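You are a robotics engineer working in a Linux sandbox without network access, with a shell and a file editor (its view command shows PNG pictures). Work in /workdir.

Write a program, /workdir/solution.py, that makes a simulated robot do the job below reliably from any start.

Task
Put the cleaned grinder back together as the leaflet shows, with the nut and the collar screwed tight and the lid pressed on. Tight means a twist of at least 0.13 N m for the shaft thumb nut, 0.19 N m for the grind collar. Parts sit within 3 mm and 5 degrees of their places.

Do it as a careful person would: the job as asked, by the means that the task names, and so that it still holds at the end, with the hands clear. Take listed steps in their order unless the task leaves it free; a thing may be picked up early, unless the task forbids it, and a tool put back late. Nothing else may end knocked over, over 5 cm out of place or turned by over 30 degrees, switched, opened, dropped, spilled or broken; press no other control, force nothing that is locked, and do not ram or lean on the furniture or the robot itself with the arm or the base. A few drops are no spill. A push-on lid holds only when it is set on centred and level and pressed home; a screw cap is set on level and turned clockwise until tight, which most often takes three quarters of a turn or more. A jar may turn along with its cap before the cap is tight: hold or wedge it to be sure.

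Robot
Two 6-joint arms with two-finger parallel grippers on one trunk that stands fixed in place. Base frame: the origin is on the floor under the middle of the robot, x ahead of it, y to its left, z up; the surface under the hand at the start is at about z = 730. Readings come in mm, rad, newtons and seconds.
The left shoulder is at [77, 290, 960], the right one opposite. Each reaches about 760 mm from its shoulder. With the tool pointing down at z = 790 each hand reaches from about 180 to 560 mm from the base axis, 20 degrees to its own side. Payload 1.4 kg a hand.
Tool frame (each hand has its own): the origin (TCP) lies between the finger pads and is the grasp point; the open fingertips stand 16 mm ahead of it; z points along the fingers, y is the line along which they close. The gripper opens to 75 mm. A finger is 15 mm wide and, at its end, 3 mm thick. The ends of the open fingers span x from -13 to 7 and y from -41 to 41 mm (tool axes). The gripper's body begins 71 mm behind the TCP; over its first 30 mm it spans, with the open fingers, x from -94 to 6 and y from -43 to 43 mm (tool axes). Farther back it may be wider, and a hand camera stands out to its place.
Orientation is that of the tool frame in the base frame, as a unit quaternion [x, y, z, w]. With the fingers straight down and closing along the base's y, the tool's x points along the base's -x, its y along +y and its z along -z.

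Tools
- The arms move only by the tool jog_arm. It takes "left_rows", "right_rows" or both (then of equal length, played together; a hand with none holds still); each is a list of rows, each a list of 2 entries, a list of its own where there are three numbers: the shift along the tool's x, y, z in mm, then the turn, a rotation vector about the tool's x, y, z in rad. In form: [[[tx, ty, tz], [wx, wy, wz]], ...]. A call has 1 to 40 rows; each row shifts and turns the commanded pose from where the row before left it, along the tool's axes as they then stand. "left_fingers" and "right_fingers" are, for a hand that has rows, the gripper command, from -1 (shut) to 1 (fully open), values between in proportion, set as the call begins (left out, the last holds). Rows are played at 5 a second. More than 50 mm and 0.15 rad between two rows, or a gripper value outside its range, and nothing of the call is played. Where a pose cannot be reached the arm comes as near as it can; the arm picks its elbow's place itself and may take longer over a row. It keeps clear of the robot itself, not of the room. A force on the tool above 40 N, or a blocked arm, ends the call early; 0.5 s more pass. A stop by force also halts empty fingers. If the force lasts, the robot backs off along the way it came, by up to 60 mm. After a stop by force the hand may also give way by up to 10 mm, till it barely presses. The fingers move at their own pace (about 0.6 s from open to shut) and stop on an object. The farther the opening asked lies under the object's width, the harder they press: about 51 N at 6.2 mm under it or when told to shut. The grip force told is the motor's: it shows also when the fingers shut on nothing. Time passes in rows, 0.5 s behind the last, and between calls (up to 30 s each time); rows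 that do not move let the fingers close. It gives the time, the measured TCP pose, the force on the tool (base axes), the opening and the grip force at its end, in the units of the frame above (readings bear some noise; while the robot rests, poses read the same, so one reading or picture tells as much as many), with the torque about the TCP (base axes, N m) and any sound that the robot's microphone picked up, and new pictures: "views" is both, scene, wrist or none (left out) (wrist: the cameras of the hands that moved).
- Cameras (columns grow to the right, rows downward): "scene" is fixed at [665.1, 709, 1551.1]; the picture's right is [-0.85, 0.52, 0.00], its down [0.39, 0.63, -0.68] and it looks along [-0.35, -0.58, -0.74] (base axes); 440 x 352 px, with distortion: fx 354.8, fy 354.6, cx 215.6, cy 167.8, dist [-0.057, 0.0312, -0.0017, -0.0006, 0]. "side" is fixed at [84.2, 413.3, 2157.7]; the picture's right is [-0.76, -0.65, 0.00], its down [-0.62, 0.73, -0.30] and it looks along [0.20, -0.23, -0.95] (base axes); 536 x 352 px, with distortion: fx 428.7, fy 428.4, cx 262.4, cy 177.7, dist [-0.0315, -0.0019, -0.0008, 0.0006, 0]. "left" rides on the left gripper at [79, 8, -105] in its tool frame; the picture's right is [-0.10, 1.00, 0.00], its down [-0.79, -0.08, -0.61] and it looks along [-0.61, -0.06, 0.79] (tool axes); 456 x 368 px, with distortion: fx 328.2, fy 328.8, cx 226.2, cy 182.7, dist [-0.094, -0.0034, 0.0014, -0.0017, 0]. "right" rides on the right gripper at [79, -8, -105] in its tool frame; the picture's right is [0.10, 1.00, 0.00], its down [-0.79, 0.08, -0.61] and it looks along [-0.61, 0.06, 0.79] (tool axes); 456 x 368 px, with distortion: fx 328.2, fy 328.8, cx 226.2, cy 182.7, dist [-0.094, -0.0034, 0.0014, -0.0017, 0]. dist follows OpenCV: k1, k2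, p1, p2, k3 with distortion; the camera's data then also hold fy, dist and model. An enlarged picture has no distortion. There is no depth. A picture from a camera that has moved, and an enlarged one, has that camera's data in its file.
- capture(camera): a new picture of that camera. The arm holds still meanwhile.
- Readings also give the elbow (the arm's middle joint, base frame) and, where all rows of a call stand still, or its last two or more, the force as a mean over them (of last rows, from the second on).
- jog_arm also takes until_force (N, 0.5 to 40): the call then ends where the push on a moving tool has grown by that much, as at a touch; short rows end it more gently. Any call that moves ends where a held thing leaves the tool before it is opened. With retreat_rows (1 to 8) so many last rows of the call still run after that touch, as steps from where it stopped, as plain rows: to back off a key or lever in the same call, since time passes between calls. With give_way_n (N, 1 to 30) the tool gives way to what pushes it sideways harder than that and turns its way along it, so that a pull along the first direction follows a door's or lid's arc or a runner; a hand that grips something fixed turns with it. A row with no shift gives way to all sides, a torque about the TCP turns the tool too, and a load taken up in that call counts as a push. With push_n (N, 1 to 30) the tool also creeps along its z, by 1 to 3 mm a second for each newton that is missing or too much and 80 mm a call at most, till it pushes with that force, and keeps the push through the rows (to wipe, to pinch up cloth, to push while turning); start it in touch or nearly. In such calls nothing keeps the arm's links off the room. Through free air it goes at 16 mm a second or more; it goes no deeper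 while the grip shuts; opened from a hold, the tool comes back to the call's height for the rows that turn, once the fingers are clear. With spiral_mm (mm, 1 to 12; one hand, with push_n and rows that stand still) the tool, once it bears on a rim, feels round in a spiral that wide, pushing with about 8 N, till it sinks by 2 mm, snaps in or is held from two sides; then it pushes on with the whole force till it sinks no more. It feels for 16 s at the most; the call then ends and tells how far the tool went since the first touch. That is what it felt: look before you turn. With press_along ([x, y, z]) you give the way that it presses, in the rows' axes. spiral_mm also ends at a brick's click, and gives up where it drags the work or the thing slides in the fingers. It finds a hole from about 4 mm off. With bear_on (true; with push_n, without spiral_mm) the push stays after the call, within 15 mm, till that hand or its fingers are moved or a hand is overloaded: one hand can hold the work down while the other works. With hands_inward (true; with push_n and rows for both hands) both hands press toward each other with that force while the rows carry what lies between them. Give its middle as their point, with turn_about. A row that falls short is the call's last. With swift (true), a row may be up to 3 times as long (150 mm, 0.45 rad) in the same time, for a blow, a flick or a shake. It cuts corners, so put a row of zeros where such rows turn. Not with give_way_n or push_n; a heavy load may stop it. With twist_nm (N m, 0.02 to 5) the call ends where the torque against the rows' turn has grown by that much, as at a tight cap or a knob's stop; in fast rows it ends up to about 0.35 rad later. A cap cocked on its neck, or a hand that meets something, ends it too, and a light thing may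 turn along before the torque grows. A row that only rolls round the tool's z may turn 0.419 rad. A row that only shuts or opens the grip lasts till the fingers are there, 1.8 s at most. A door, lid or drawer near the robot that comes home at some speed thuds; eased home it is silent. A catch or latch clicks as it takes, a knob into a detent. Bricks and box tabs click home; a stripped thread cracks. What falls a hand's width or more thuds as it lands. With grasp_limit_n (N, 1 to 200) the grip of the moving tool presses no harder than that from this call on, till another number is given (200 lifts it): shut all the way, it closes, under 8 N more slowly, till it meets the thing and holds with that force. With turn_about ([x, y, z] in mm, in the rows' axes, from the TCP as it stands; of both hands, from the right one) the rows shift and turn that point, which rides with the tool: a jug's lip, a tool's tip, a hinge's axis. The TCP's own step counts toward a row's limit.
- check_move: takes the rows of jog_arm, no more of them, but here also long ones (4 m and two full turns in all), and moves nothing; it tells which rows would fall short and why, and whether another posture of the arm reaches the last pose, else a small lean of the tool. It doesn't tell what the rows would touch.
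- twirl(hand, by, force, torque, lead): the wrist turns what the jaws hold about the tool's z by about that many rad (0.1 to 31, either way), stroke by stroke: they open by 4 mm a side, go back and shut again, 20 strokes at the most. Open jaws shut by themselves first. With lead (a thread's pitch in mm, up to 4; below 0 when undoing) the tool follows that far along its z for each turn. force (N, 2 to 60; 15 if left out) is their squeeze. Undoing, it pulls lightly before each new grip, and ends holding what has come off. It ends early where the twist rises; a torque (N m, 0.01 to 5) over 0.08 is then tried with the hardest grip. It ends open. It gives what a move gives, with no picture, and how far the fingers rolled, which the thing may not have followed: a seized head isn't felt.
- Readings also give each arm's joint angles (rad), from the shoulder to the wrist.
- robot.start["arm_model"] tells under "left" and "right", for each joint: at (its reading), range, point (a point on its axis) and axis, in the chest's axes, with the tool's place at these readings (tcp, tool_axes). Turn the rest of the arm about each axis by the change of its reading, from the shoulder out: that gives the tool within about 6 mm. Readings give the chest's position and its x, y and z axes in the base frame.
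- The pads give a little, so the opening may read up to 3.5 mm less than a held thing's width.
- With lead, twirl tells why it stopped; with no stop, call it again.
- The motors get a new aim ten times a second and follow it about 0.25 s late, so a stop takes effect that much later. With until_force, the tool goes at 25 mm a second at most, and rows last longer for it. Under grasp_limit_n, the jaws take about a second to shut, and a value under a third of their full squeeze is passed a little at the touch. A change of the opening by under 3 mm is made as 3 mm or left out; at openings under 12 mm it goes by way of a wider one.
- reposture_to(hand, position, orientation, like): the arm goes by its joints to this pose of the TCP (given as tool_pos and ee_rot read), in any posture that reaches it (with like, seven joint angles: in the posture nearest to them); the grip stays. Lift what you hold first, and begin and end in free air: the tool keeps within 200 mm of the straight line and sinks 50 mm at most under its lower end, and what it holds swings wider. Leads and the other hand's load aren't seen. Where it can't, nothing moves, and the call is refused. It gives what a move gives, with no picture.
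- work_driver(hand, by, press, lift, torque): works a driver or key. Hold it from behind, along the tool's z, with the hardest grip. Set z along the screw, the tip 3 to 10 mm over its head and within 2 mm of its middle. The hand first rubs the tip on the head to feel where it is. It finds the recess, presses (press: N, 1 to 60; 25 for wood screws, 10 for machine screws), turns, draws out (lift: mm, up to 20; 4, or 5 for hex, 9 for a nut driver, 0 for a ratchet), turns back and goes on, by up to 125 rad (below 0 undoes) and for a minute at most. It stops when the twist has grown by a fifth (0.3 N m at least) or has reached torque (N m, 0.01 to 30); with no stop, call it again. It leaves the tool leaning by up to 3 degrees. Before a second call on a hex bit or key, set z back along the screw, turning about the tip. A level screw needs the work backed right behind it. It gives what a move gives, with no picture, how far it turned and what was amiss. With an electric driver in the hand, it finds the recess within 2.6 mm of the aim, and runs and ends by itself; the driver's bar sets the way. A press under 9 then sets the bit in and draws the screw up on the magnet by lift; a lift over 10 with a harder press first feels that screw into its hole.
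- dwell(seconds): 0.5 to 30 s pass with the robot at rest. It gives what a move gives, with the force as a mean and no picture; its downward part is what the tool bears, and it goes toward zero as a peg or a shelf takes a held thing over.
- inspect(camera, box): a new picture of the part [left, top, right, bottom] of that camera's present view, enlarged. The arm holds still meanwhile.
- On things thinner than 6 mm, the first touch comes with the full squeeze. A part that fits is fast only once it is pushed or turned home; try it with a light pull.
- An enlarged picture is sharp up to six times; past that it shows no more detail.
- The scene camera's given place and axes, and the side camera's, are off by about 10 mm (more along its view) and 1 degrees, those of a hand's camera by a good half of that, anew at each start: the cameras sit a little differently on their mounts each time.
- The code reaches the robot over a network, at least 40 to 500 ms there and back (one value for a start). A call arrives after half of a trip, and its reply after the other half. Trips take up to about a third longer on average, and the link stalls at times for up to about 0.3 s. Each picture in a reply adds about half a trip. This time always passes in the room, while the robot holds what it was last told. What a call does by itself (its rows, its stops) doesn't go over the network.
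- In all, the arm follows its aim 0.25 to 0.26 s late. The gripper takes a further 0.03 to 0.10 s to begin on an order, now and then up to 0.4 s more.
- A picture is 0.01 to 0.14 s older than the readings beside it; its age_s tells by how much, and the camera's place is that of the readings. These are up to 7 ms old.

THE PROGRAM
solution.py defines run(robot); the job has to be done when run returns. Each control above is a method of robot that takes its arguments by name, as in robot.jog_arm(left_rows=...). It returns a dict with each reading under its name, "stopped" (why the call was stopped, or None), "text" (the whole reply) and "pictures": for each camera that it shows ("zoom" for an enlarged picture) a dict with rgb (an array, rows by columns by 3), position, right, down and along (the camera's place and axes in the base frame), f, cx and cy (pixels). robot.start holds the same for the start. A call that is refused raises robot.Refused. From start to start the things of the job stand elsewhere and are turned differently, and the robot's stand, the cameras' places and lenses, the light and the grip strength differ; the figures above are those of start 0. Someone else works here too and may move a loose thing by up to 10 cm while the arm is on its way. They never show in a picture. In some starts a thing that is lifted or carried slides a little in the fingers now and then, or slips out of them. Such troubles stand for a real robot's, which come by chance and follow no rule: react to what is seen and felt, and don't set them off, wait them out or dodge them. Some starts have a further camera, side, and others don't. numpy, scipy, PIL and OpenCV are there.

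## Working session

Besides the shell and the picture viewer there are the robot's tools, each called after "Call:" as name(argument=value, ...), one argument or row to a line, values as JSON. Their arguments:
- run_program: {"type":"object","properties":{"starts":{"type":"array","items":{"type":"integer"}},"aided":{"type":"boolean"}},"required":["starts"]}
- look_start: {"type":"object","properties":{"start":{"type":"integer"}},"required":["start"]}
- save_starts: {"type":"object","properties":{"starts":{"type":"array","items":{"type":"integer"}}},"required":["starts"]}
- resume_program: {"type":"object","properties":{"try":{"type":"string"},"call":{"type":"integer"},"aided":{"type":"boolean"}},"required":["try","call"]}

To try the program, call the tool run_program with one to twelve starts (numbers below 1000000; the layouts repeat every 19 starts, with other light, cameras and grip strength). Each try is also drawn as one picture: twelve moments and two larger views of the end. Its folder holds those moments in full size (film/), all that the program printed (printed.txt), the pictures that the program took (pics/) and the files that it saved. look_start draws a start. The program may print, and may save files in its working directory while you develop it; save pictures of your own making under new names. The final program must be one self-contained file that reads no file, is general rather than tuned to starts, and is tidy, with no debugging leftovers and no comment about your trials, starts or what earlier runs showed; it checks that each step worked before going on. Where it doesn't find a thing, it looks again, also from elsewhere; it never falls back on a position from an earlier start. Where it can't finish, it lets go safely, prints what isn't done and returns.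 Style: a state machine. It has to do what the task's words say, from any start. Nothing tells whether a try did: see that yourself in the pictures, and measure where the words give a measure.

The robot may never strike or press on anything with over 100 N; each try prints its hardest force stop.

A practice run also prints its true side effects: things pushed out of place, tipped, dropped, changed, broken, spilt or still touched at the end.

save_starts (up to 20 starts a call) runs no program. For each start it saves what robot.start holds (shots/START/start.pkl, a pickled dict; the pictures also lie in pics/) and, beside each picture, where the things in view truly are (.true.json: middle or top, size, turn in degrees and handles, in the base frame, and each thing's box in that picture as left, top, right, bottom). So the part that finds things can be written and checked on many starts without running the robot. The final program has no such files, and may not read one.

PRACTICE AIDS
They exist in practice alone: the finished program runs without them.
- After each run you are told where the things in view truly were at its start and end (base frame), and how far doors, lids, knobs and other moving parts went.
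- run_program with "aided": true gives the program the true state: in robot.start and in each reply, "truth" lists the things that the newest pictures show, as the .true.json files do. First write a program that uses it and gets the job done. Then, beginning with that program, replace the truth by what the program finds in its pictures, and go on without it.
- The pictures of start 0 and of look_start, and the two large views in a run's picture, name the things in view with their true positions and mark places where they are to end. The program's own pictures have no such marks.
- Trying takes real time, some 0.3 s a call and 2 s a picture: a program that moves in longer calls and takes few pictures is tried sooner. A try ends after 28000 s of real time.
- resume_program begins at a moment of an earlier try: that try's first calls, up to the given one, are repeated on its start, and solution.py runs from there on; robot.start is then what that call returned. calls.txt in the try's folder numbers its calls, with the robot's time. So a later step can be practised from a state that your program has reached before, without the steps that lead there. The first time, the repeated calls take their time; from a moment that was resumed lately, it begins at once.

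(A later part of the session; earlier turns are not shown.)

```bash
cd /workdir && cat src/i_skills.py src/j_fasten.py
```

```text
# ---------------------------------------------------------------- taking, seating and setting down parts

class Lost(Setback):
    """A thing is not where it was."""

    def __init__(self, thing):
        super().__init__(f"the {thing.kind} is not where it was")
        self.thing = thing


def level_axes(shape, frame):
    """The room's axes at the middle of a shape, in the shape's own frame."""
    return pose(frame[:3, :3].T, (shape.low + shape.high) / 2)


class Fitter(Planner):
    """The hands' skills."""

    MARKS = ("collar", "hopper", "bellows")

    def look_for(self, arm, part):
        """Make sure of a part that a hand is about to take, if its camera can see it."""
        if self.in_sight(arm, part) and self.sight(arm, [part])[0] is False:
            raise Lost(part)

    def take(self, part, grasp, onward):
        """Pick a part up, planning the grasp anew as it is seen better.  Returns the arm that holds it."""
        for look in range(3):
            arm, goal = grasp.arm, part.frame @ grasp.local
            hover = shift(*(self.HOVER * way_out(goal))) @ goal
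            distance, angle = gap_between(arm.frame, hover)
            if look and distance < 12 and angle < 0.1:
                break
            self.travel(arm, hover, grasp.opening)
            self.look_for(arm, part)
            grasp = self.plan_grasp(part, part.frame, [arm], onward) if look < 2 else grasp
            if not grasp:
                raise Setback(f"the {part.kind} cannot be taken as planned")
        goal = part.frame @ grasp.local
        way, rise = way_out(goal), 30
        clear = (apply(part.frame, part.shape.points) @ way).max() - apply(goal, PAD) @ way + 11
        arm.settle(shift(*(min(clear, self.HOVER) * way)) @ goal, (max(grasp.opening - 10, 0), grasp.opening), 1.6)
        if grasp.width < 25:
            self.look_for(arm, part)
        arm.settle(part.frame @ grasp.local, (grasp.opening, grasp.width + 5), 1.0 + 0.02 * grasp.width)
        arm.grip(0, RECIPES[part.kind].force)
        if abs(arm.gap - grasp.width + 1) > min(4, 0.6 * grasp.width):
            raise Setback(f"the fingers missed the {part.kind}")
        if part.holder is self.body:
            way, rise = self.body.frame[:3, 2], RECIPES[part.kind].guide + 8
        self.hold(arm, part, grasp)
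        arm.slide(rise * way)
        return arm

    def hold(self, arm, part, grasp):
        """The fingers have shut on a part: it has come to their middle and lies along the pads."""
        arm.load, arm.width = part, arm.gap
        centre, line = grasp.grip[:3, 3], grasp.grip[:3, 2]
        unsure = angle_between(part.frame[:3, 2], UP) > 0.1 or grasp.width < 8
        part.hand_over(arm, (0.4, 0.4, 0.3, 0.03, 0.03, 0.06) * np.array(3 if unsure else 1), centre)
        closing = np.r_[part.local[1, :3], 0, 0, 0]
        self.belief.rewrite(part.span, np.eye(len(self.belief.mean))[part.span], 9 * np.outer(closing, closing))
        lines = [line, grasp.grip[:3, 0]] if centre[0] and part.kind == "chute" else [line]
        jacobian = [closing[:3] @ adjoint(shift(*-centre))[:3], *(np.r_[0, 0, 0, np.cross(line, closing[:3])] for line in lines)]
        miss = np.r_[-apply(part.local, centre)[1], -np.dot(lines, closing[:3])]
        self.belief.constrain(jacobian @ part.jacobian_from(arm), miss, [0.2 + 0.6 * unsure] + [0.02] * len(lines))

    def see_held(self, arm, look):
        """Look at a held part; it is sought more widely if it has slid in the fingers."""
        part = arm.load
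        for spread in ((2.5, 2.5, 3, 0.2, 0.2, 0.3), (4, 4, 5, 0.3, 0.3, 0.3), None):
            if look() is not False:
                return
            if spread:
                part.loosen(spread, apply(inverse(part.local), PAD))
        raise Setback(f"the {part.kind} is not in the fingers as it was")

    def post_watcher(self, arm, part):
        """Bring the other hand's camera where it sees a held part from the side.  Returns that arm, or None."""
        watcher, middle = self.other(arm), part.middle
        points = apply(part.frame, probes(part.shape)[::3, :3])

        def merit(eye):
            angle = angle_between(eye - middle, arm.camera.frame[:3, 3] - middle)
            return min(1, 1.25 * self.showing(points, eye, part, [arm])) ** 1.5 * min(1, math.sin(angle) / 0.75)

        local = apply(inverse(watcher.camera.frame), middle)
        if (150 < local[2] < 340 and angle_between(local, (0, -0.2, 1)) < 0.25 and merit(watcher.camera.frame[:3, 3]) > 0.7
                and self.room(watcher).from_robot(watcher.q) > 30):
            return watcher
        frame = self.viewpoint(watcher, middle, (250, 300, 350), merit, (25, 35, 12, 45), 45)
        return watcher if frame is not None and self.go(watcher, frame, 75) else None

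    def compare(self, arm, part):
        """Look at a part and the grinder in one picture.  Returns the part's fit, False or None."""
        marks = [thing for thing in self.things if thing.holder is self.body and thing is not part and thing.kind in self.MARKS]
        things = [self.body, *sorted(marks, key=lambda thing: thing.local[2, 3])[-2:], part]
        seat = RECIPES[part.kind].seat
        seat = apply(self.body.frame, seat if part.kind in ("cup", "chute") else (0, 0, seat[2] - 8 if marks else 135))
        around = seat + 42 * np.array([(1, 0, 0), (-1, 0, 0), (0, 1, 0), (0, -1, 0), (0, 0, -0.4)])
        points = np.vstack([apply(part.frame, part.shape.points), around])
        *known, found = self.sight(arm, things, points, 3)
        if False in known and not any(known):
            slant = angle_between(self.body.frame[:3, 2], UP)
            self.body.loosen((8, 8, 0.3 + 20 * slant, 0.002 + slant / 5, 0.002 + slant / 5, 0.15), (25, 0, 0))
            if not any(self.sight(arm, things[:-1])):
                raise Lost(self.body)
            found = self.sight(arm, things, points, 3)[-1]
        return found

    def offset(self, part, seat):
        """A part's place relative to a seat, and its tilt."""
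        relative = inverse(self.body.frame @ seat) @ part.frame
        return relative[:3, 3], angle_between(relative[:3, 2], UP)

    def insert(self, arm, part):
        """Bring a held part down into its place, or onto its thread.  Returns the seat."""
        recipe, clear = RECIPES[part.kind], RECIPES[part.kind].guide + 3
        way = self.body.frame[:3, 2]

        def goal():
            return self.body.frame @ seat @ inverse(part.local)

        for look in range(3):
            best = self.to_seat(part, False)(arm, inverse(part.local), arm.gap + 1)
            if not best:
                raise Setback(f"the {part.kind} cannot be seated as it is held")
            _, seat, drop = best
            hover = shift(*((clear + arm.RUN_UP) * way)) @ goal()
            distance, angle = gap_between(arm.frame, hover)
            if look and distance < 12 and angle < 0.1:
                break
            self.travel(arm, hover)
            self.see_held(arm, lambda: self.compare(arm, part))
        watcher = self.post_watcher(arm, part)

        def look():
            fits = [self.compare(camera, part) for camera in (arm, watcher) if camera]
            return any(fits) or (False if False in fits else None)

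        def height():
            return self.offset(part, seat)[0][2]

        def astray():
            return norm(self.offset(part, seat)[0][:2])

        for attempt in range(5):
            arm.line_up(goal, way, clear, 0.8, lambda: self.see_held(arm, look))
            for level in sorted({max(recipe.guide - 3.5, drop - 1), max(recipe.guide - 8, drop - 1), drop - 1})[::-1]:
                arm.advance(shift(*(level * way)) @ goal(), 2 if level > recipe.guide - 9 else 4)
                for _ in range(2):
                    if height() > max(level + 1.2, drop + 0.8) and astray() < 5:
                        arm.wiggle(shift(*((height() - 1) * way)) @ goal(), 1.8 + 0.4 * attempt, -1.5 * way)
                if height() > level + 3 or astray() > 5:
                    break
            part.loosen((0.5, 0.5, 1, 0.04, 0.04, 0.03), apply(inverse(part.local), PAD))
            look()
            if height() < recipe.rest + recipe.drop + 1.5 and astray() < 2.8:
                return seat
            arm.slide(max(clear + 4 - height(), 5) * way, 5)
        raise Setback(f"the {part.kind} does not go in")

    def let_go(self, arm, holder, way, rise):
        """Open the fingers and leave; the part stays with a holder, or in the room."""
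        part = arm.load
        arm.follow([arm.q])
        arm.grip(max(arm.gap + 6, 13))
        arm.load = None
        part.hand_over(holder, (1, 1, 1, 0.03, 0.03, 0.05))
        self.leave(arm, way, rise)

    def set_down(self, arm, destination):
        """Lay a held part on a free place of the board."""
        part = arm.load
        for look in range(3):
            best = destination(arm, inverse(part.local), arm.gap + 1)
            if not best:
                raise Setback(f"no place to set the {part.kind} down")
            frame, before = best[1], part.local
            self.travel(arm, shift(z=8 + arm.RUN_UP) @ frame @ inverse(part.local))
            with contextlib.suppress(Setback):
                self.see_held(arm, lambda: self.sight(arm, [part])[0])
            if gap_between(before, part.local)[1] < 0.15:
                break
        goal = lowered(part.shape, frame @ inverse(before) @ part.local, BOARD) @ inverse(part.local)
        arm.glide(shift(z=8) @ goal, UP, 0)
        arm.advance(shift(z=-1) @ goal)
        self.let_go(arm, None, UP, 35)
        frame = shift(*(part.middle - apply(frame, (part.shape.low + part.shape.high) / 2)) * (1, 1, 0)) @ frame
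        loose = 0.005 if frame[2, 2] > 0.99 else 0.08
        part.put(frame, (4, 4, 0.3 + 20 * loose, loose, loose, 0.15), None, level_axes(part.shape, frame))

    def confirm(self, part, enough, afresh=False):
        """Look at a part on the grinder till enough cameras have found it.  Tells whether any has; None if none sees it."""
        fits = []
        for moving, arm in itertools.product((afresh, True), self.arms):
            if sum(map(bool, fits)) >= (1 if moving and not afresh else enough):
                break
            if self.face(arm, part) if moving else self.in_sight(arm, part):
                fits.append(self.compare(arm, part))
                if fits[-1] is False and fits.count(False) == 2 and not any(fits):
                    part.loosen((3, 3, 8, 0.2, 0.2, 0.2), level_axes(part.shape, np.eye(4)))
        return any(fits) or (False if False in fits else None)

    def nearest_seat(self, part):
        local = inverse(self.body.frame) @ part.frame
        return min(self.seats(part), key=lambda seat: np.dot(gap_between(seat, local), (1, 20)))

    def misfit(self, part):
        """How far a part on the grinder is from its place, as a share of what is allowed."""
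        recipe, seat = RECIPES[part.kind], self.nearest_seat(part)
        place, tilt = self.offset(part, seat)
        turn = gap_between(seat, part.local)[1] if recipe.turns < 24 else tilt
        leeway = 5 * DEG + 1.2 / (part.shape.high - part.shape.low).max()
        return max(norm(place[:2]) / 2.8, -place[2] / 3, (place[2] - recipe.rest) / 2.5, turn / leeway)


# ---------------------------------------------------------------- screwing and pressing

@dataclass
class Thread:
    """A thread's lead and the grip that turns it.

    Near its end it is turned in pieces; it is tight once the wrist has lagged by so much more than usual so often.
    """

    lead: float
    force: float
    piece: float
    lag: float
    times: int


THREADS = {"nut": Thread(1.25, 200, 0.45, 1.15 * DEG, 4), "collar": Thread(1.5, 35, 0.24, 2.2 * DEG, 2)}
TIP = np.array([5.0, 0.0, 16.0])


def longest_run(flags):
    """First and last index of the longest stretch of true flags; None if there is none."""
    runs = [list(group) for flag, group in itertools.groupby(range(len(flags)), flags.__getitem__) if flag]
    return max(((run[0], run[-1]) for run in runs), key=lambda ends: ends[1] - ends[0], default=None)


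class Fastener(Fitter):
    """Turning and pressing along the shaft, with a hand that may have to lean to get there."""

    def on_shaft(self, part, local, angle, height):
        """The pose of a hand that holds a part so, at an angle and a height over its seat."""
        return self.body.frame @ shift(*RECIPES[part.kind].seat) @ shift(z=height) @ spin(z=angle) @ local

    def stroke_ends(self, arm, part, local, heights):
        """The angles from and to which a hand can turn a part clockwise; None if it cannot."""
        room, opening = self.room(arm, [part], alone=True), RECIPES[part.kind].width + 10
        radial = heading(-apply(inverse(self.body.frame), arm.chain.base)) - heading(local[:3, 1]) + TURN / 4
        angles = radial + np.linspace(1.2, -1.2, 21)
        run = longest_run([all(room.at(self.on_shaft(part, local, angle, height), opening, cap=2, slack=0.07) > 1
                               for height in heights) for angle in angles])
        return run and (angles[run[0]], angles[run[1]])

    def turn(self, arm, part, local, angles, heights, **options):
        """Swing the hand about the shaft from one angle and height to another."""
        shares = np.linspace(0, 1, 2 + int(abs(angles[1] - angles[0]) / 0.135))
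        path = [arm.joints_for(shift(*arm.bias) @ self.on_shaft(part, local, np.interp(share, (0, 1), angles),
                                                                np.interp(share, (0, 1), heights)))
                for share in np.r_[shares[1:-1], 1 - 0.3 * shares[1], 1]]
        if min(map(arm.chain.slack, path)) < 0:
            raise Setback(f"the {arm.side} arm cannot turn the {part.kind}")
        if min(map(self.room(arm).from_robot, path)) < 30:
            self.park(self.other(arm))
        arm.jog([arm.chain.forward(q) for q in path], **options)

    def lag(self, arm):
        """How far the hand trails a clockwise turn about the shaft."""
        return float(rotvec(arm.told @ inverse(arm.aim)) @ self.body.frame[:3, 2])

    def plan_strokes(self, part):
        """The arm, its hold and the ends of its strokes for screwing a part on."""
        recipe, choices = RECIPES[part.kind], []
        for arm in self.arms:
            for pitch in range(5, 55, 5):
                local = recipe.grips[0][1] @ spin(y=math.pi - pitch * DEG) @ shift(*-PAD)
                ends = self.stroke_ends(arm, part, local, (0, recipe.rest, recipe.rest + 15 + Arm.RUN_UP))
                if ends and ends[0] - ends[1] > 0.5:
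                    choices.append((ends[0] - ends[1] - pitch / 25, len(choices), arm, local, ends))
                    if ends[0] - ends[1] > 2:
                        break
        if not choices:
            raise Setback(f"no hand can turn the {part.kind}")
        return max(choices)[2:]

    def stroke(self, arm, part, local, ends, height, hard):
        """Grip a part, turn it clockwise and let go.  Returns the angle reached and the wrist's last lag.

        With a lag given as `hard` it goes in pieces, and ends at the first that is as hard.
        """
        recipe, thread = RECIPES[part.kind], THREADS[part.kind]
        sink = 4 if height > recipe.rest - 0.6 else 0
        arm.grip(0, thread.force)
        if abs(arm.gap - recipe.width + 1) > 4:
            raise Setback(f"the fingers missed the {part.kind}")
        marks = np.linspace(*ends, 1 + math.ceil((ends[0] - ends[1]) / thread.piece) if hard else 2)
        heights = np.maximum(height - thread.lead * (ends[0] - marks) / TURN, 0) - sink
        for k in range(1, len(marks)):
            self.turn(arm, part, local, marks[k - 1:k + 1], heights[k - 1:k + 1], **({} if hard else {"twist_nm": 0.4}))
            lag = None if arm.adrift else self.lag(arm)
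            if lag is None or hard and lag > hard:
                break
        arm.follow([arm.q])
        arm.grip(recipe.width + 10)
        return wrap(heading((inverse(self.body.frame) @ arm.frame @ inverse(local))[:3, 0]) - marks[k]) + marks[k], lag

    def screw(self, part):
        """Screw a part on, stroke by stroke, till the wrist is wound up against it time and again."""
        recipe, thread = RECIPES[part.kind], THREADS[part.kind]
        arm, local, ends = self.plan_strokes(part)
        seat, way, gaps = shift(*recipe.seat), self.body.frame[:3, 2], (recipe.width + 14, recipe.width + 5)

        def height():
            return max(self.offset(part, seat)[0][2], 0)

        def start():
            return self.on_shaft(part, local, ends[0], height())

        self.travel(arm, shift(*(30 * way)) @ start(), recipe.width)
        arm.settle(shift(*(15 * way)) @ start(), gaps[::-1], 2.5)
        self.compare(arm, part)
        arm.settle(start(), gaps, 1.5)
        easy, turned, looked, tight, stopped = [0.7 * DEG], 0.0, 0.0, 0, False
        for _ in range(round((recipe.rest / thread.lead + 4) * TURN / (ends[0] - ends[1])) + 2 * thread.times):
            near = stopped or tight or height() < 0.9 + thread.lead * (ends[0] - ends[1]) / TURN
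            hard = min(np.median(easy), 1.2 * DEG) + thread.lag if near else None
            reached, lag = self.stroke(arm, part, local, ends, height(), hard)
            stopped = lag is None
            if not stopped and not near:
                easy.append(lag)
            tight += not stopped and bool(near) and lag > hard
            if tight == thread.times:
                return self.leave(arm, way, 35)
            turned += ends[0] - reached
            lower = max(height() - thread.lead * (ends[0] - reached) / TURN, 0)
            part.put(self.body.frame @ seat @ shift(z=lower), (0.2, 0.2, 0.6, 0.01, 0.01, 1), self.body)
            arm.regain()
            self.turn(arm, part, local, (reached, ends[0]), (lower, lower))
            if near or turned - looked > 0.9 * TURN:
                looked = turned
                self.body.loosen((0.5, 0.5, 0.05, 0.001, 0.001, 0.01))
                if self.compare(arm, part) is False:
                    raise Setback(f"the {part.kind} does not follow its thread")
            if norm(start()[:3, 3] - arm.frame[:3, 3]) > 3:
                arm.settle(start(), gaps, 2.2)
        raise Setback(f"the {part.kind} does not get tight")

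    def press(self, part, force):
        """Press on the middle of a part's top with the shut fingertips."""
        way, choices = self.body.frame[:3, 2], []
        top = apply(part.local, (0, 0, part.shape.high[2]))
        for arm, pitch in itertools.product(self.arms, np.arange(5, 65, 5) * DEG):
            local = hand_down(top, heading(-apply(inverse(self.body.frame), arm.chain.base)), pitch) @ shift(*-TIP)
            room = self.room(arm, [part], alone=True)
            if all(room.at(shift(*(h * way)) @ self.body.frame @ local, 0, slack=0.1) > 3 for h in (-5, 10 + arm.RUN_UP)):
                choices.append((pitch, len(choices), arm, local))
        if not choices:
            raise Setback(f"no hand can press the {part.kind}")
        _, _, arm, local = min(choices)
        self.travel(arm, shift(*((10 + arm.RUN_UP) * way)) @ self.body.frame @ local, 0)
        arm.line_up(lambda: self.body.frame @ local, way, 10, 1.5, lambda: self.compare(arm, part))
        arm.advance(shift(*(-3 * way)) @ self.body.frame @ local)
        touch, lean = arm.chain.solve(arm.aim), arm.lean(TIP, -force * way)
        shares = np.linspace(0, 1, 13)[1:]
        reply = arm.jog([arm.chain.forward(touch + share * lean) for share in np.r_[shares, 1, 1, 1]])
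        if not arm.adrift:
            arm.follow([touch + share * lean for share in 1 - shares])
        arm.slide(30 * way)
        return reply
```

```bash
cd /workdir && cat src/k_find.py src/l_job.py
```

```text
# ---------------------------------------------------------------- finding things

CELL = 5.0
CELLS = np.mgrid[120:900:CELL, -750:750:CELL, :1][..., 0].transpose(1, 2, 0)

# Colours are lightness, red over green and green over blue, each against the board's wood: a middle and a leeway.
SHADES = np.array([(1 / 3, 1 / 3, 1 / 3), (1, -1, 0), (0, 1, -1)], np.float32)
GREY = np.array([-12, -19, -28], np.float32)
STEEL, BRASS = ((-20, -11, -19), (130, 12, 19)), ((-30, 9, 64), (90, 15, 28))
PAPER, BLUE, BLACK = ((50, -14, -20), (35, 9, 12)), ((-85, -39, -59), (70, 13, 15)), ((-170, -13, -25), (70, 12, 14))
COLOURS = {"body": BLUE, "carrier": ((-90, 78, -4), (80, 24, 25)), "hopper": BLUE, "guard": ((-45, 44, 58), (75, 16, 32)),
           "collar": STEEL, "bellows": BLACK, "cup": STEEL, "lid": ((-78, 28, 12), (45, 13, 17)), "ring": STEEL,
           "chute": BLACK, "sweeper": BRASS, "cone": STEEL, "nut": BRASS, "spacer": ((50, -15, -26), (50, 10, 13)),
           "spring": STEEL}

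# Where the left hand looks from at first, the right one in mirror: x, y, z, yaw, and pitch in degrees.
LOOKOUTS = [(370, 420, 965, 1.0, 0), (310, 290, 980, 0, -5), (380, 330, 965, -1.2, 0),
            (350, 160, 965, 1.0, 0), (290, 110, 980, -0.2, -5), (330, 130, 965, -1.3, 0)]


def votes_from(views, maps, z):
    """For each cell of the table's plan, the mean of what the views' maps tell about it at a height."""
    points = CELLS + np.multiply.outer(z, UP)
    total, count = np.zeros((2, *CELLS.shape[:2]))
    for view, values in zip(views, maps):
        shown = view.look_up(view.open, points) * np.minimum(view.scale(points) / 1.5, 1) ** 2
        total, count = total + shown * view.look_up(values, points), count + shown
    return total / (count + 0.2), count


def footprint(votes, outline, yaw=0.0, seam=4):
    """For each cell, the mean of the votes under an outline that is put there, less that of a seam round it."""
    half = math.ceil(np.linalg.norm(outline, axis=1).max() / CELL) + seam + 1
    corners = np.array(outline) @ rotation((0, 0, yaw))[:2, :2].T / CELL + half
    inner = cv2.fillPoly(np.zeros((2 * half + 1,) * 2, np.float32), [np.round(corners[:, ::-1]).astype(np.int32)], 1)
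    outer = cv2.dilate(inner, np.ones((2 * seam + 1,) * 2)) - inner
    return cv2.filter2D(votes, -1, inner / inner.sum() - 0.5 * outer / outer.sum(), borderType=cv2.BORDER_CONSTANT)


def best_place(votes, outline, yaws, z):
    """The pose, at a height, in which an outline gathers the most votes; and how many."""
    rates = [footprint(votes, outline, yaw) for yaw in yaws]
    k = int(np.argmax([values.max() for values in rates]))
    return shift(*CELLS.reshape(-1, 3)[rates[k].argmax()] + z * UP) @ spin(z=yaws[k]), rates[k].max()


def likeness(shade, colour):
    return np.clip(2 * (1.4 - np.linalg.norm((shade - np.float32(colour[0])) / np.float32(colour[1]), axis=-1)), 0, 1)


@dataclass
class Find:
    """What came of trying a shape at a place."""

    merit: float
    place: np.ndarray
    shown: float = 0.0
    frame: np.ndarray = None
    spread: tuple = None
    views: list = None


class Finder(Fastener):
    """Finding the board, the leaflet, the body and the parts in pictures of the table."""

    def overlook(self, arm, view):
        """Note in a view which pixels are not hidden by the robot itself."""
        view.arm, view.play = arm, arm.play
        view.hands = [(hand_shape(round(arm.gap)), arm.frame, 2.0), (SHAPES["trunk"], np.eye(4), 2.0)]
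        ground = view.ground(view.pixels(8), TABLE)
        shown = ~hidden_by(view.hands, ground.reshape(-1, 3), view.eye).reshape(ground.shape[:2]) & (view.scale(ground) > 0.7)
        view.open = cv2.resize(cv2.erode(shown.astype(np.float32), np.ones((2, 2))), tuple(view.size // 2))
        view.shade = 100 * np.log(cv2.resize(view.rgb, tuple(view.size // 2), interpolation=cv2.INTER_AREA)
                                  + np.float32(8)) @ SHADES.T
        return view

    @contextlib.contextmanager
    def back_at(self, view):
        """For a while, think of the arm that took a picture as standing where it stood then."""
        arm, told = view.arm, view.arm.told
        arm.note(view.told @ inverse(arm.camera.anchor))
        arm.play = view.play
        view.frame = arm.camera.frame
        yield
        arm.note(told)

    def off_board(self, points):
        """How far points lie outside the board's outline; below zero over it."""
        return (np.abs(apply(inverse(self.board.frame), points)[..., :2]) - self.board.shape.high[:2]).max(axis=-1)

    def support(self, points):
        return np.where(self.off_board(points) < 0, BOARD, TABLE)

    def on_table(self, points):
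        """Whether points lie on the board or on the table round it."""
        return (self.off_board(points) < 220) & (apply(inverse(self.board.frame), points)[..., 0] > -215)

    def find_board(self, views):
        """Find the board, and from its outline where each hand's camera truly was."""
        warmths = [np.log(view.rgb[..., 0] + np.float32(30)) - np.log(view.rgb[..., 2] + np.float32(30)) for view in views]
        wood = [warmth > np.percentile(warmth, 25) + 0.3 for warmth in (cv2.GaussianBlur(w, (0, 0), 0.7) for w in warmths)]
        frame, share = best_place(votes_from(views, wood, BOARD)[0], BOARD_OUTLINE, np.arange(-90, 90, 2) * DEG, BOARD)
        if share < 0.3:
            raise Setback("the board is not to be seen")
        self.board = self.add("board", frame, (12, 12, 0.1, 0.001, 0.001, 0.03))
        shown = [len(view.edges(self.board.shape, self.board.frame, view.hands)[0]) for view in views]
        order, prior, rounds = np.argsort(shown)[::-1], (self.belief.mean, self.belief.cov), []
        wood = [ndimage.label(ndimage.binary_opening(mask, iterations=3))[0].astype(np.int16) for mask in wood]
        while len(rounds) < 2 or len(rounds) < 5 and max(rounds)[0] < 0.72:
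            self.belief.mean, self.belief.cov = map(np.copy, prior)
            fits = [self.register(views[i], wood[i]) for i in order]
            rounds.append((sum(fit.score * fit.count for fit in fits if fit) / sum(shown), len(rounds),
                           self.belief.mean, self.belief.cov))
            order = np.r_[order[2:8], order[:2], order[8:]]
        self.belief.mean, self.belief.cov = max(rounds)[2:]
        self.things.append(Thing(self.belief, "dock", shift(*DOCK), (1, 1, 0.1, 0.001, 0.001, 0.01), self.board))

    def register(self, view, patches):
        """Fit the board's outline in a view, led by the numbered patches of wood colour that lie on it."""
        with self.back_at(view):
            inner = view.project(apply(self.board.frame, np.mgrid[-120:121:20, -380:381:20, :1].reshape(3, -1).T))
            inner = inner[view.holds(inner)].astype(int)
            mask = ndimage.binary_fill_holes(np.isin(patches, np.setdiff1d(patches[inner[:, 1], inner[:, 0]], 0)))
            sketch = view.cut()
            sketch.tone = cv2.GaussianBlur(np.dstack([mask] * 3) * np.float32(100), (0, 0), 1)
            return self.fit(view.cut(), view.arm.camera, self.board, covers=view.hands, sketch=sketch)

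    def study(self, view):
        """Refer a view's colours to the board's wood, and note how much each pixel stands out from the bare top."""
        with self.back_at(view):
            ground = view.ground(view.pixels(2), BOARD)
        beside = self.off_board(ground)
        near = (view.open > 0.9) & self.on_table(ground)
        view.odd = np.zeros_like(view.open)
        if near.sum() < 2000:
            view.open = view.odd
            return
        view.shade = view.shade - np.median((view.shade - (beside > 0)[..., None] * GREY)[near], axis=0)
        apart = []
        for plain, side in ((0 * GREY, -beside), (GREY, beside)):
            bare = (near & (side > 0) & (likeness(view.shade, (plain, (35, 8, 10))) > 0.5)).astype(np.float32)
            weights = cv2.blur(bare, (41, 41))[..., None]
            usual = (cv2.blur(view.shade * bare[..., None], (41, 41)) + 0.02 * plain) / (weights + 0.02)
            apart.append(np.linalg.norm((view.shade - usual) / np.float32((26, 7, 9)), axis=-1) + 99 * (side < -6))
        view.odd = np.clip(np.minimum(*apart) - 1, 0, 1).astype(np.float32)
        for thing in self.things:
            self.blot(view, thing)

    def blot(self, view, thing):
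        """What a known thing covers tells nothing about other things."""
        points = apply(thing.frame, thing.shape.points)
        points = points[(points - view.eye) @ view.frame[:3, 2] > 30]
        if thing is not self.board and len(points) > 2:
            outline = cv2.convexHull(np.round(view.project(points) / 2).astype(np.int32))
            cv2.fillPoly(view.open, [outline], 0)
            cv2.polylines(view.open, [outline], True, 0, 12 if thing.kind == "leaflet" else 3)

    def find_leaflet(self, views):
        """Find the leaflet by the front edge of its paper behind the board."""
        votes = votes_from(views, [likeness(view.shade, PAPER) for view in views], TABLE + 8)[0]
        paper = np.maximum.accumulate(votes * (apply(inverse(self.board.frame), CELLS)[..., 0] > self.board.shape.high[0] - 30))
        front = np.maximum(paper - np.roll(paper, 4, axis=0), 0)
        frame, share = best_place(front, rounded(10, 10, 210, 1), np.arange(-40, 41, 2) * DEG, TABLE)
        if share > 0.15:
            leaflet = self.add("leaflet", frame, (8, 8, 0.1, 0.001, 0.001, 0.03))
            for view in views:
                self.blot(view, leaflet)
        return share

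    def holders(self, kind):
        """The poses in which the board's holders bear a part."""
        held = {"spacer": [shift(*POST)], "chute": [shift(*DOCK) @ spin(z=yaw) @ shift(36, 0, 2) for yaw in (0, math.pi)]}
        return [self.board.frame @ local for local in held.get(kind, ())]

    def rests(self, kind, place, ups, yaws=None):
        """The poses, each with its spreads, in which a thing may lie at a place."""
        shape, beside = SHAPES[kind], self.off_board(place)
        radius, middle = norm((shape.high - shape.low)[:2]) / 2.8, (shape.low + shape.high) / 2 * (kind != "body")
        outward = [self.off_board(place + step) - beside for step in np.eye(3)]
        slants = [(0, level) for level, fits in ((BOARD, beside < 15), (TABLE, beside > radius - 15)) if fits]
        if -0.7 * radius - 8 < beside < radius + 8 or kind == "body" and beside > -130:
            slants += [(min(share * (BOARD - TABLE) / radius, 0.6), TABLE) for share in (0.5, 0.8)]
        rests = []
        for up, (tilt, level) in itertools.product(ups, slants):
            period = TURN if norm(up[:2]) and not shape.period else shape.period
            loose = 0.08 if tilt or kind == "chute" or norm(up[:2]) else 0.03 if len(slants) > 1 else 0.005
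            for yaw in np.arange(0, period + 0.01, 0.22) if yaws is None else yaws:
                frame = (shift(*place) @ spin(*tilt * np.cross(UP, outward)) @ spin(z=yaw) @ pose(swing(up, UP))
                         @ shift(*-middle))
                rests.append((lowered(shape, frame, level), (4, 4, 0.3 + 20 * loose, loose, loose, 0.15)))
        return rests + [(frame, (2, 2, 1, 0.02, 0.02, 0.05)) for frame in self.holders(kind)
                        if norm(frame[:2, 3] - place[:2]) < 35]

    def unsteadiness(self, kind, frame):
        """By how many millimetres a thing in this pose would hover, sink in or topple."""
        shape = SHAPES[kind]
        if kind == "body" or any(norm(frame[:3, 3] - held[:3, 3]) < 5 for held in self.holders(kind)):
            return 0.0
        points = apply(frame, sole(shape))
        beside = self.off_board(points)
        least, most = (points[:, 2] - np.where(beside < leeway, BOARD, TABLE) for leeway in (3, -3))
        borne = points[least < max(least.min(), 0) + 2.5, :2].astype(np.float32)
        inside = cv2.pointPolygonTest(cv2.convexHull(borne), apply(frame, shape.points.mean(axis=0))[:2].tolist(), True)
        return max(least.min(), -most.min(), -inside, 1.5) - 1.5

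    def examine(self, kind, place, views, likes, rests):
        """Try a thing's shape at a place in the views that show it best."""
        shape = SHAPES[kind]
        size = norm(shape.high - shape.low) / 2
        around = place + 0.5 * size * np.vstack([np.eye(3), -np.eye(3), np.zeros(3)])
        worths = np.array([view.look_up(view.open, around).mean() ** 3 * view.scale(place) for view in views])
        chosen = [i for i in np.argsort(worths)[:-4:-1] if worths[i] > 0.25 * worths.max()]
        cuts = {i: views[i].cut(place, 1.3 * size + 20) for i in chosen}
        covers = {i: views[i].hands + self.covers(hands=())[:-1] for i in chosen}
        tints = {i: cv2.dilate(likes[i] * views[i].open, np.ones((5, 5))) for i in chosen}

        def judge(i, start, frame, spread):
            stiffness = np.linalg.inv(variance(spread, level_axes(shape, frame)))
            fit = refine(cuts[i], shape, start, stiffness, frame, covers[i])
            tint = views[i].look_up(tints[i], apply(fit.frame, fit.points)).sum() / max(fit.count, 1)
            whole = len(cuts[i].edges(shape, fit.frame, (), -1000)[0])
            merit = (fit.score - 1 / math.sqrt(fit.count + 4)) * (0.3 + 0.7 * tint) * min(1, fit.count / (0.55 * whole + 1))
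            return merit * (1 - min(0.04 * self.unsteadiness(kind, fit.frame), 0.3)), fit.frame, spread

        best = Find(0.0, place)
        if not chosen:
            return best
        firsts = []
        for frame in search(cuts[chosen[0]], shape, [rest[0] for rest in rests], 7 + 0.25 * size, covers[chosen[0]],
                            5 + len(rests) // 25, True):
            rest = min(rests, key=lambda rest: abs(rest[0][2, 3] - frame[2, 3]) + norm(rest[0][:3, :3] - frame[:3, :3]))
            firsts.append(judge(chosen[0], frame, frame, rest[1]))
        for merit, frame, spread in sorted(firsts, key=lambda first: -first[0])[:3 + len(rests) // 60]:
            merits = [judge(i, (search(cuts[i], shape, [frame], 4, covers[i], 1) or [frame])[0], frame, spread)[0]
                      for i in chosen[1:]]
            merit = np.average([merit] + merits, weights=worths[chosen])
            if merit > best.merit:
                best = Find(merit, place, worths[chosen].sum(), frame, spread, [views[i] for i in chosen])
        return best

    def locate_body(self, views):
        """The likeliest find of the body, which is sought by its base."""
        likes = [view.odd * likeness(view.shade, BLUE) for view in views]
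        votes = votes_from(views, likes, BOARD + 20)[0] * votes_from(views, [view.odd for view in views], BOARD + 20)[0]
        base = best_place(np.sqrt(votes), np.subtract(BASE_OUTLINE, (BASE_MIDDLE, 0)), np.arange(0, math.pi, 0.05), BOARD)[0]
        finds = []
        for frame in (base @ spin(z=turn) @ shift(-BASE_MIDDLE, 0, 50) for turn in (0, math.pi)):
            rests = self.rests("body", frame[:3, 3], [UP], heading(frame[:3, 0]) + np.arange(-2, 3) * 0.1)
            finds.append(self.examine("body", frame[:3, 3], views, [view.odd for view in views], rests))
        return max(finds, key=lambda find: find.merit)

    def locate(self, kind, views, fallen=False):
        """The likeliest find of one kind of thing in the views."""
        if kind == "body":
            return self.locate_body(views)
        shape, best = SHAPES[kind], Find(0.0, None)
        radius, height = {"cup": (26, 52), "chute": (14, 15), "guard": (21, 10)}.get(
            kind, (min((shape.high - shape.low)[:2]) / 2, shape.high[2] / 2))
        ups = [UP, *CHUTE_UPS] if kind == "chute" else ups_of(kind) if fallen else [UP]
        likes = [view.odd * likeness(view.shade, COLOURS[kind]) for view in views]
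        cells = CELLS + np.multiply.outer(self.support(CELLS) + height, UP)
        rates = footprint(votes_from(views, likes, cells[..., 2])[0], rounded(0, *[radius - 2] * 3), 0, 2) * self.on_table(cells)
        least = max(0.06, 0.3 * rates.max())
        for _ in range(6):
            if rates.max() < least or best.merit > 0.48 and radius > 12:
                break
            place = cells.reshape(-1, 3)[rates.argmax()]
            rates[np.linalg.norm(cells - place, axis=-1) < radius + 8] = 0
            best = max(self.examine(kind, place, views, likes, self.rests(kind, place, ups)), best, key=lambda find: find.merit)
        return best

    def adopt(self, thing, find, views):
        """Take a find for a thing."""
        thing.put(find.frame, find.spread, None, level_axes(thing.shape, find.frame))
        self.things.append(thing)
        for view in find.views:
            with self.back_at(view):
                self.fit(view.cut(thing.middle, norm(thing.shape.high - thing.shape.low)), view.arm.camera, thing,
                         covers=view.hands + self.covers(thing, ())[:-1])
        for view in views:
            self.blot(view, thing)

    def view_from(self, arm, frame):
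        self.travel(arm, frame, 0)
        return self.overlook(arm, self.panorama(arm))

    def peer(self, place, views):
        """One more view of a place, from a side that these views do not have; None if no hand gets there."""
        around = place + 22 * np.vstack([np.eye(3)[:2], -np.eye(3)[:2], UP])
        sides = [view.eye - place for view in views if view.look_up(view.open, around).mean() > 0.5]

        def merit(eye):
            fresh = min((angle_between(eye - place, side) for side in sides), default=1)
            return self.showing(around, eye) * min(1, 0.3 + 1.5 * fresh)

        for arm in sorted((arm for arm in self.arms if not arm.load), key=lambda arm: norm(place - arm.chain.base)):
            frame = self.viewpoint(arm, place, (290, 350, 230), merit)
            if frame is not None:
                try:
                    view = self.view_from(arm, frame)
                except Setback:
                    continue
                self.fit(view.cut(), arm.camera, self.board)
                self.study(view)
                return view
        return None

    def gather(self):
        """Find the missing things.  Doubtful finds get a closer look, and then the places that were seen least.

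        `hope` tells for each cell of the table's plan how likely they are there.
        """
        missing, views, hope = self.missing, self.views, self.hope
        cells, closely = CELLS + (BOARD + 8) * UP, []
        for _ in range(14):
            doubtful = []
            for thing in list(missing):
                find = self.locate(thing.kind, views, bool(self.part) or len(views) > 19)
                looks = sum(norm(find.place - place) < 40 for place in closely) if find.merit else 0
                if find.merit > 0.47 - 0.06 * min(looks, 2) and find.shown > 2.2 - looks:
                    missing.remove(thing)
                    self.adopt(thing, find, views)
                elif find.merit > 0.25 and looks < 2:
                    doubtful.append(find)
            self.unknown = max((thing.shape.high[2] + 10 for thing in missing), default=0)
            if not missing:
                return views.clear()
            unseen = hope * self.on_table(cells) * np.exp(-2 * votes_from(views, [view.odd for view in views], BOARD + 8)[1])
            place = cells.reshape(-1, 3)[cv2.GaussianBlur(unseen, (0, 0), 7).argmax()]
            if doubtful and (len(closely) % 2 or max(find.merit for find in doubtful) > 0.33):
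                place = max(doubtful, key=lambda find: find.merit).place
            hope = hope * np.clip(np.linalg.norm(cells - place, axis=-1) / 120, 0.15, 1)
            closely.append(place)
            views += filter(None, [self.peer(place, views)])
        self.hope = np.sqrt(self.hope)
        del views[:-10]
        raise Setback("not found: " + ", ".join(thing.kind for thing in missing))

    def survey(self):
        """Look over the whole table with both hands, and find the board and the leaflet."""
        views, self.unknown = [], SHAPES["body"].high[2]
        for arm in self.arms:
            self.park(self.other(arm))
            side = np.sign(arm.chain.base[1])
            for x, y, z, yaw, pitch in LOOKOUTS:
                with contextlib.suppress(Setback):
                    views.append(self.view_from(arm, hand_down((x, side * y, z), side * yaw, pitch * DEG)))
        self.find_board(views)
        for view in views:
            self.study(view)
        self.find_leaflet(views)
        self.parts = [Thing(self.belief, kind, np.eye(4), [1] * 6) for kind in [*COLOURS, "spring", "spring"]]
        self.body = self.parts.pop(0)
        self.missing, self.views = [self.body, *self.parts], views
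        self.hope = np.clip((130 - self.off_board(CELLS)) / 80, 0, 1)

    def lose(self, thing):
        """A thing has been moved or has fallen; it is to be sought round the place where it was."""
        self.hope = np.exp(-0.5 * (np.linalg.norm(CELLS[..., :2] - thing.middle[:2], axis=-1) / 90) ** 2) + 0.01
        if thing in self.things:
            self.things.remove(thing)
            self.missing.append(thing)


# ---------------------------------------------------------------- the state machine

class Job(Finder):
    """The state machine.  Each state is a method that does one step and returns the next state."""

    PATIENCE = 14
    LID_FORCE = 30.0

    def __init__(self, robot):
        super().__init__(robot)
        self.parts, self.done, self.missing = [], [], []
        self.part, self.direct, self.misplaced, self.troubles = None, False, False, 0

    def run(self):
        state = self.decide
        while state:
            try:
                state = state()
            except (Setback, self.robot.Refused, np.linalg.LinAlgError) as setback:
                state = self.meet(setback, state)

    def meet(self, setback, state):
        """A step did not work out: note what follows from that."""
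        print(f"Setback: {setback}.")
        self.troubles += 1
        if isinstance(setback, Lost):
            self.lose(setback.thing)
        if state == self.seat and self.body not in self.missing:
            self.direct = False
        for arm in self.arms:
            if arm.errand is not None:
                arm.spoilt.append(arm.errand)
            arm.errand = None
        return self.recover if self.troubles <= self.PATIENCE else self.give_up

    def decide(self):
        """Choose the next state from how things stand."""
        if self.troubles > self.PATIENCE:
            return self.give_up
        if not self.parts:
            return self.look_over
        if self.missing:
            return self.search
        if not self.part:
            return self.choose
        if self.part.holder in self.arms:
            return self.seat if self.direct else self.lay_aside
        return self.check if self.part.holder is self.body and not self.misplaced else self.fetch

    def look_over(self):
        self.survey()
        return self.decide

    def search(self):
        self.gather()
        return self.decide

    def choose(self):
        """Go on to the leaflet's next part."""
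        left = [part for part in self.parts if part not in self.done]
        if not left:
            return self.finish
        self.part, self.troubles = min(left, key=lambda part: list(RECIPES).index(part.kind)), 0
        for arm in self.arms:
            arm.spoilt = []
        return self.decide

    def fetch(self):
        """Take the part: to its seat if a grasp leads there well, else to a better place on the board."""
        part = self.part
        onward = self.families(part, self.to_seat(part))
        grasp, self.direct = self.plan_grasp(part, part.frame, self.arms, onward), True
        if not grasp or grasp.cost > 6:
            aside = self.families(part, self.to_board(part))
            detour = self.plan_grasp(part, part.frame, self.arms, aside)
            if detour and (not grasp or detour.cost + 1.5 < grasp.cost):
                grasp, onward, self.direct = detour, aside, False
        if not grasp:
            raise Setback(f"no way to take the {part.kind}") if part.holder else Lost(part)
        self.take(part, grasp, onward)
        self.misplaced = False
        return self.decide

    def lay_aside(self):
        self.troubles += 1
        self.set_down(self.part.holder, self.to_board(self.part))
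        return self.decide

    def seat(self):
        part, arm, recipe = self.part, self.part.holder, RECIPES[self.part.kind]
        seat = self.insert(arm, part)
        height = self.offset(part, seat)[0][2] if recipe.rest else 0
        self.let_go(arm, self.body, self.body.frame[:3, 2], max(35, recipe.guide + 15))
        self.expect(part, seat @ shift(z=height))
        return self.decide

    def expect(self, part, local):
        """A part should now lie on the grinder in about this pose."""
        turn = 1 if RECIPES[part.kind].turns == 24 else 0.05
        part.put(self.body.frame @ local, (1, 1, 3, 0.04, 0.04, turn), self.body)

    def check(self):
        """See whether the part sits in its place; a doubt gets a second opinion from other sides."""
        part = self.part
        found = self.confirm(part, 2)
        if found and self.misfit(part) > 1:
            part.loosen((1.5, 1.5, 3, 0.06, 0.06, 0.1), level_axes(part.shape, np.eye(4)))
            found = self.confirm(part, 2, True)
        if found is False:
            raise Lost(part)
        if self.misfit(part) > 1:
            self.misplaced = True
            raise Setback(f"the {part.kind} is not in its place")
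        return self.tighten if part.kind in THREADS else self.press_lid if part.kind == "lid" else self.tick

    def tighten(self):
        self.screw(self.part)
        return self.tick

    def press_lid(self):
        self.press(self.part, self.LID_FORCE)
        return self.tick

    def tick(self):
        print(f"The {self.part.kind} is in its place.")
        self.done.append(self.part)
        self.part = None
        return self.decide

    def recover(self):
        """See what the hands still hold, and bring them out into free air."""
        for arm in self.arms:
            arm.jog([arm.aim] * 3)
            if arm.load and arm.gap < 0.5 * arm.width:
                self.note_fall(arm)
            if self.room(arm, alone=True).clearance(arm.q, arm.gap, arm.load_balls()) < 8:
                if not arm.load:
                    arm.grip(max(arm.gap + 6, 13))
                on_body = self.part and norm((self.body.frame[:3, 3] - arm.frame[:3, 3])[:2]) < 100
                self.leave(arm, self.body.frame[:3, 2] if on_body else way_out(arm.frame), 45)
        return self.decide

    def note_fall(self, arm):
        """A part has left the fingers: over its seat it may have fallen in."""
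        part, arm.load = arm.load, None
        part.hand_over(None, [1] * 6)
        seat = self.nearest_seat(part)
        if norm(self.offset(part, seat)[0][:2]) < 8:
            self.expect(part, seat @ shift(z=RECIPES[part.kind].rest))
        else:
            self.lose(part)

    def give_up(self):
        """Lay down what is held, get clear, and tell what is left."""
        for arm in self.arms:
            with contextlib.suppress(Setback, self.robot.Refused):
                if arm.load:
                    self.set_down(arm, self.to_board(arm.load))
        left = [part.kind for part in self.parts if part not in self.done] or ["everything"]
        print("Not done: " + ", ".join(sorted(left, key=[*RECIPES, "everything"].index)) + ".")
        return self.finish

    def finish(self):
        for arm in self.arms * 2:
            with contextlib.suppress(Setback, self.robot.Refused):
                self.park(arm)
        return None


def run(robot):
    Job(robot).run()
```

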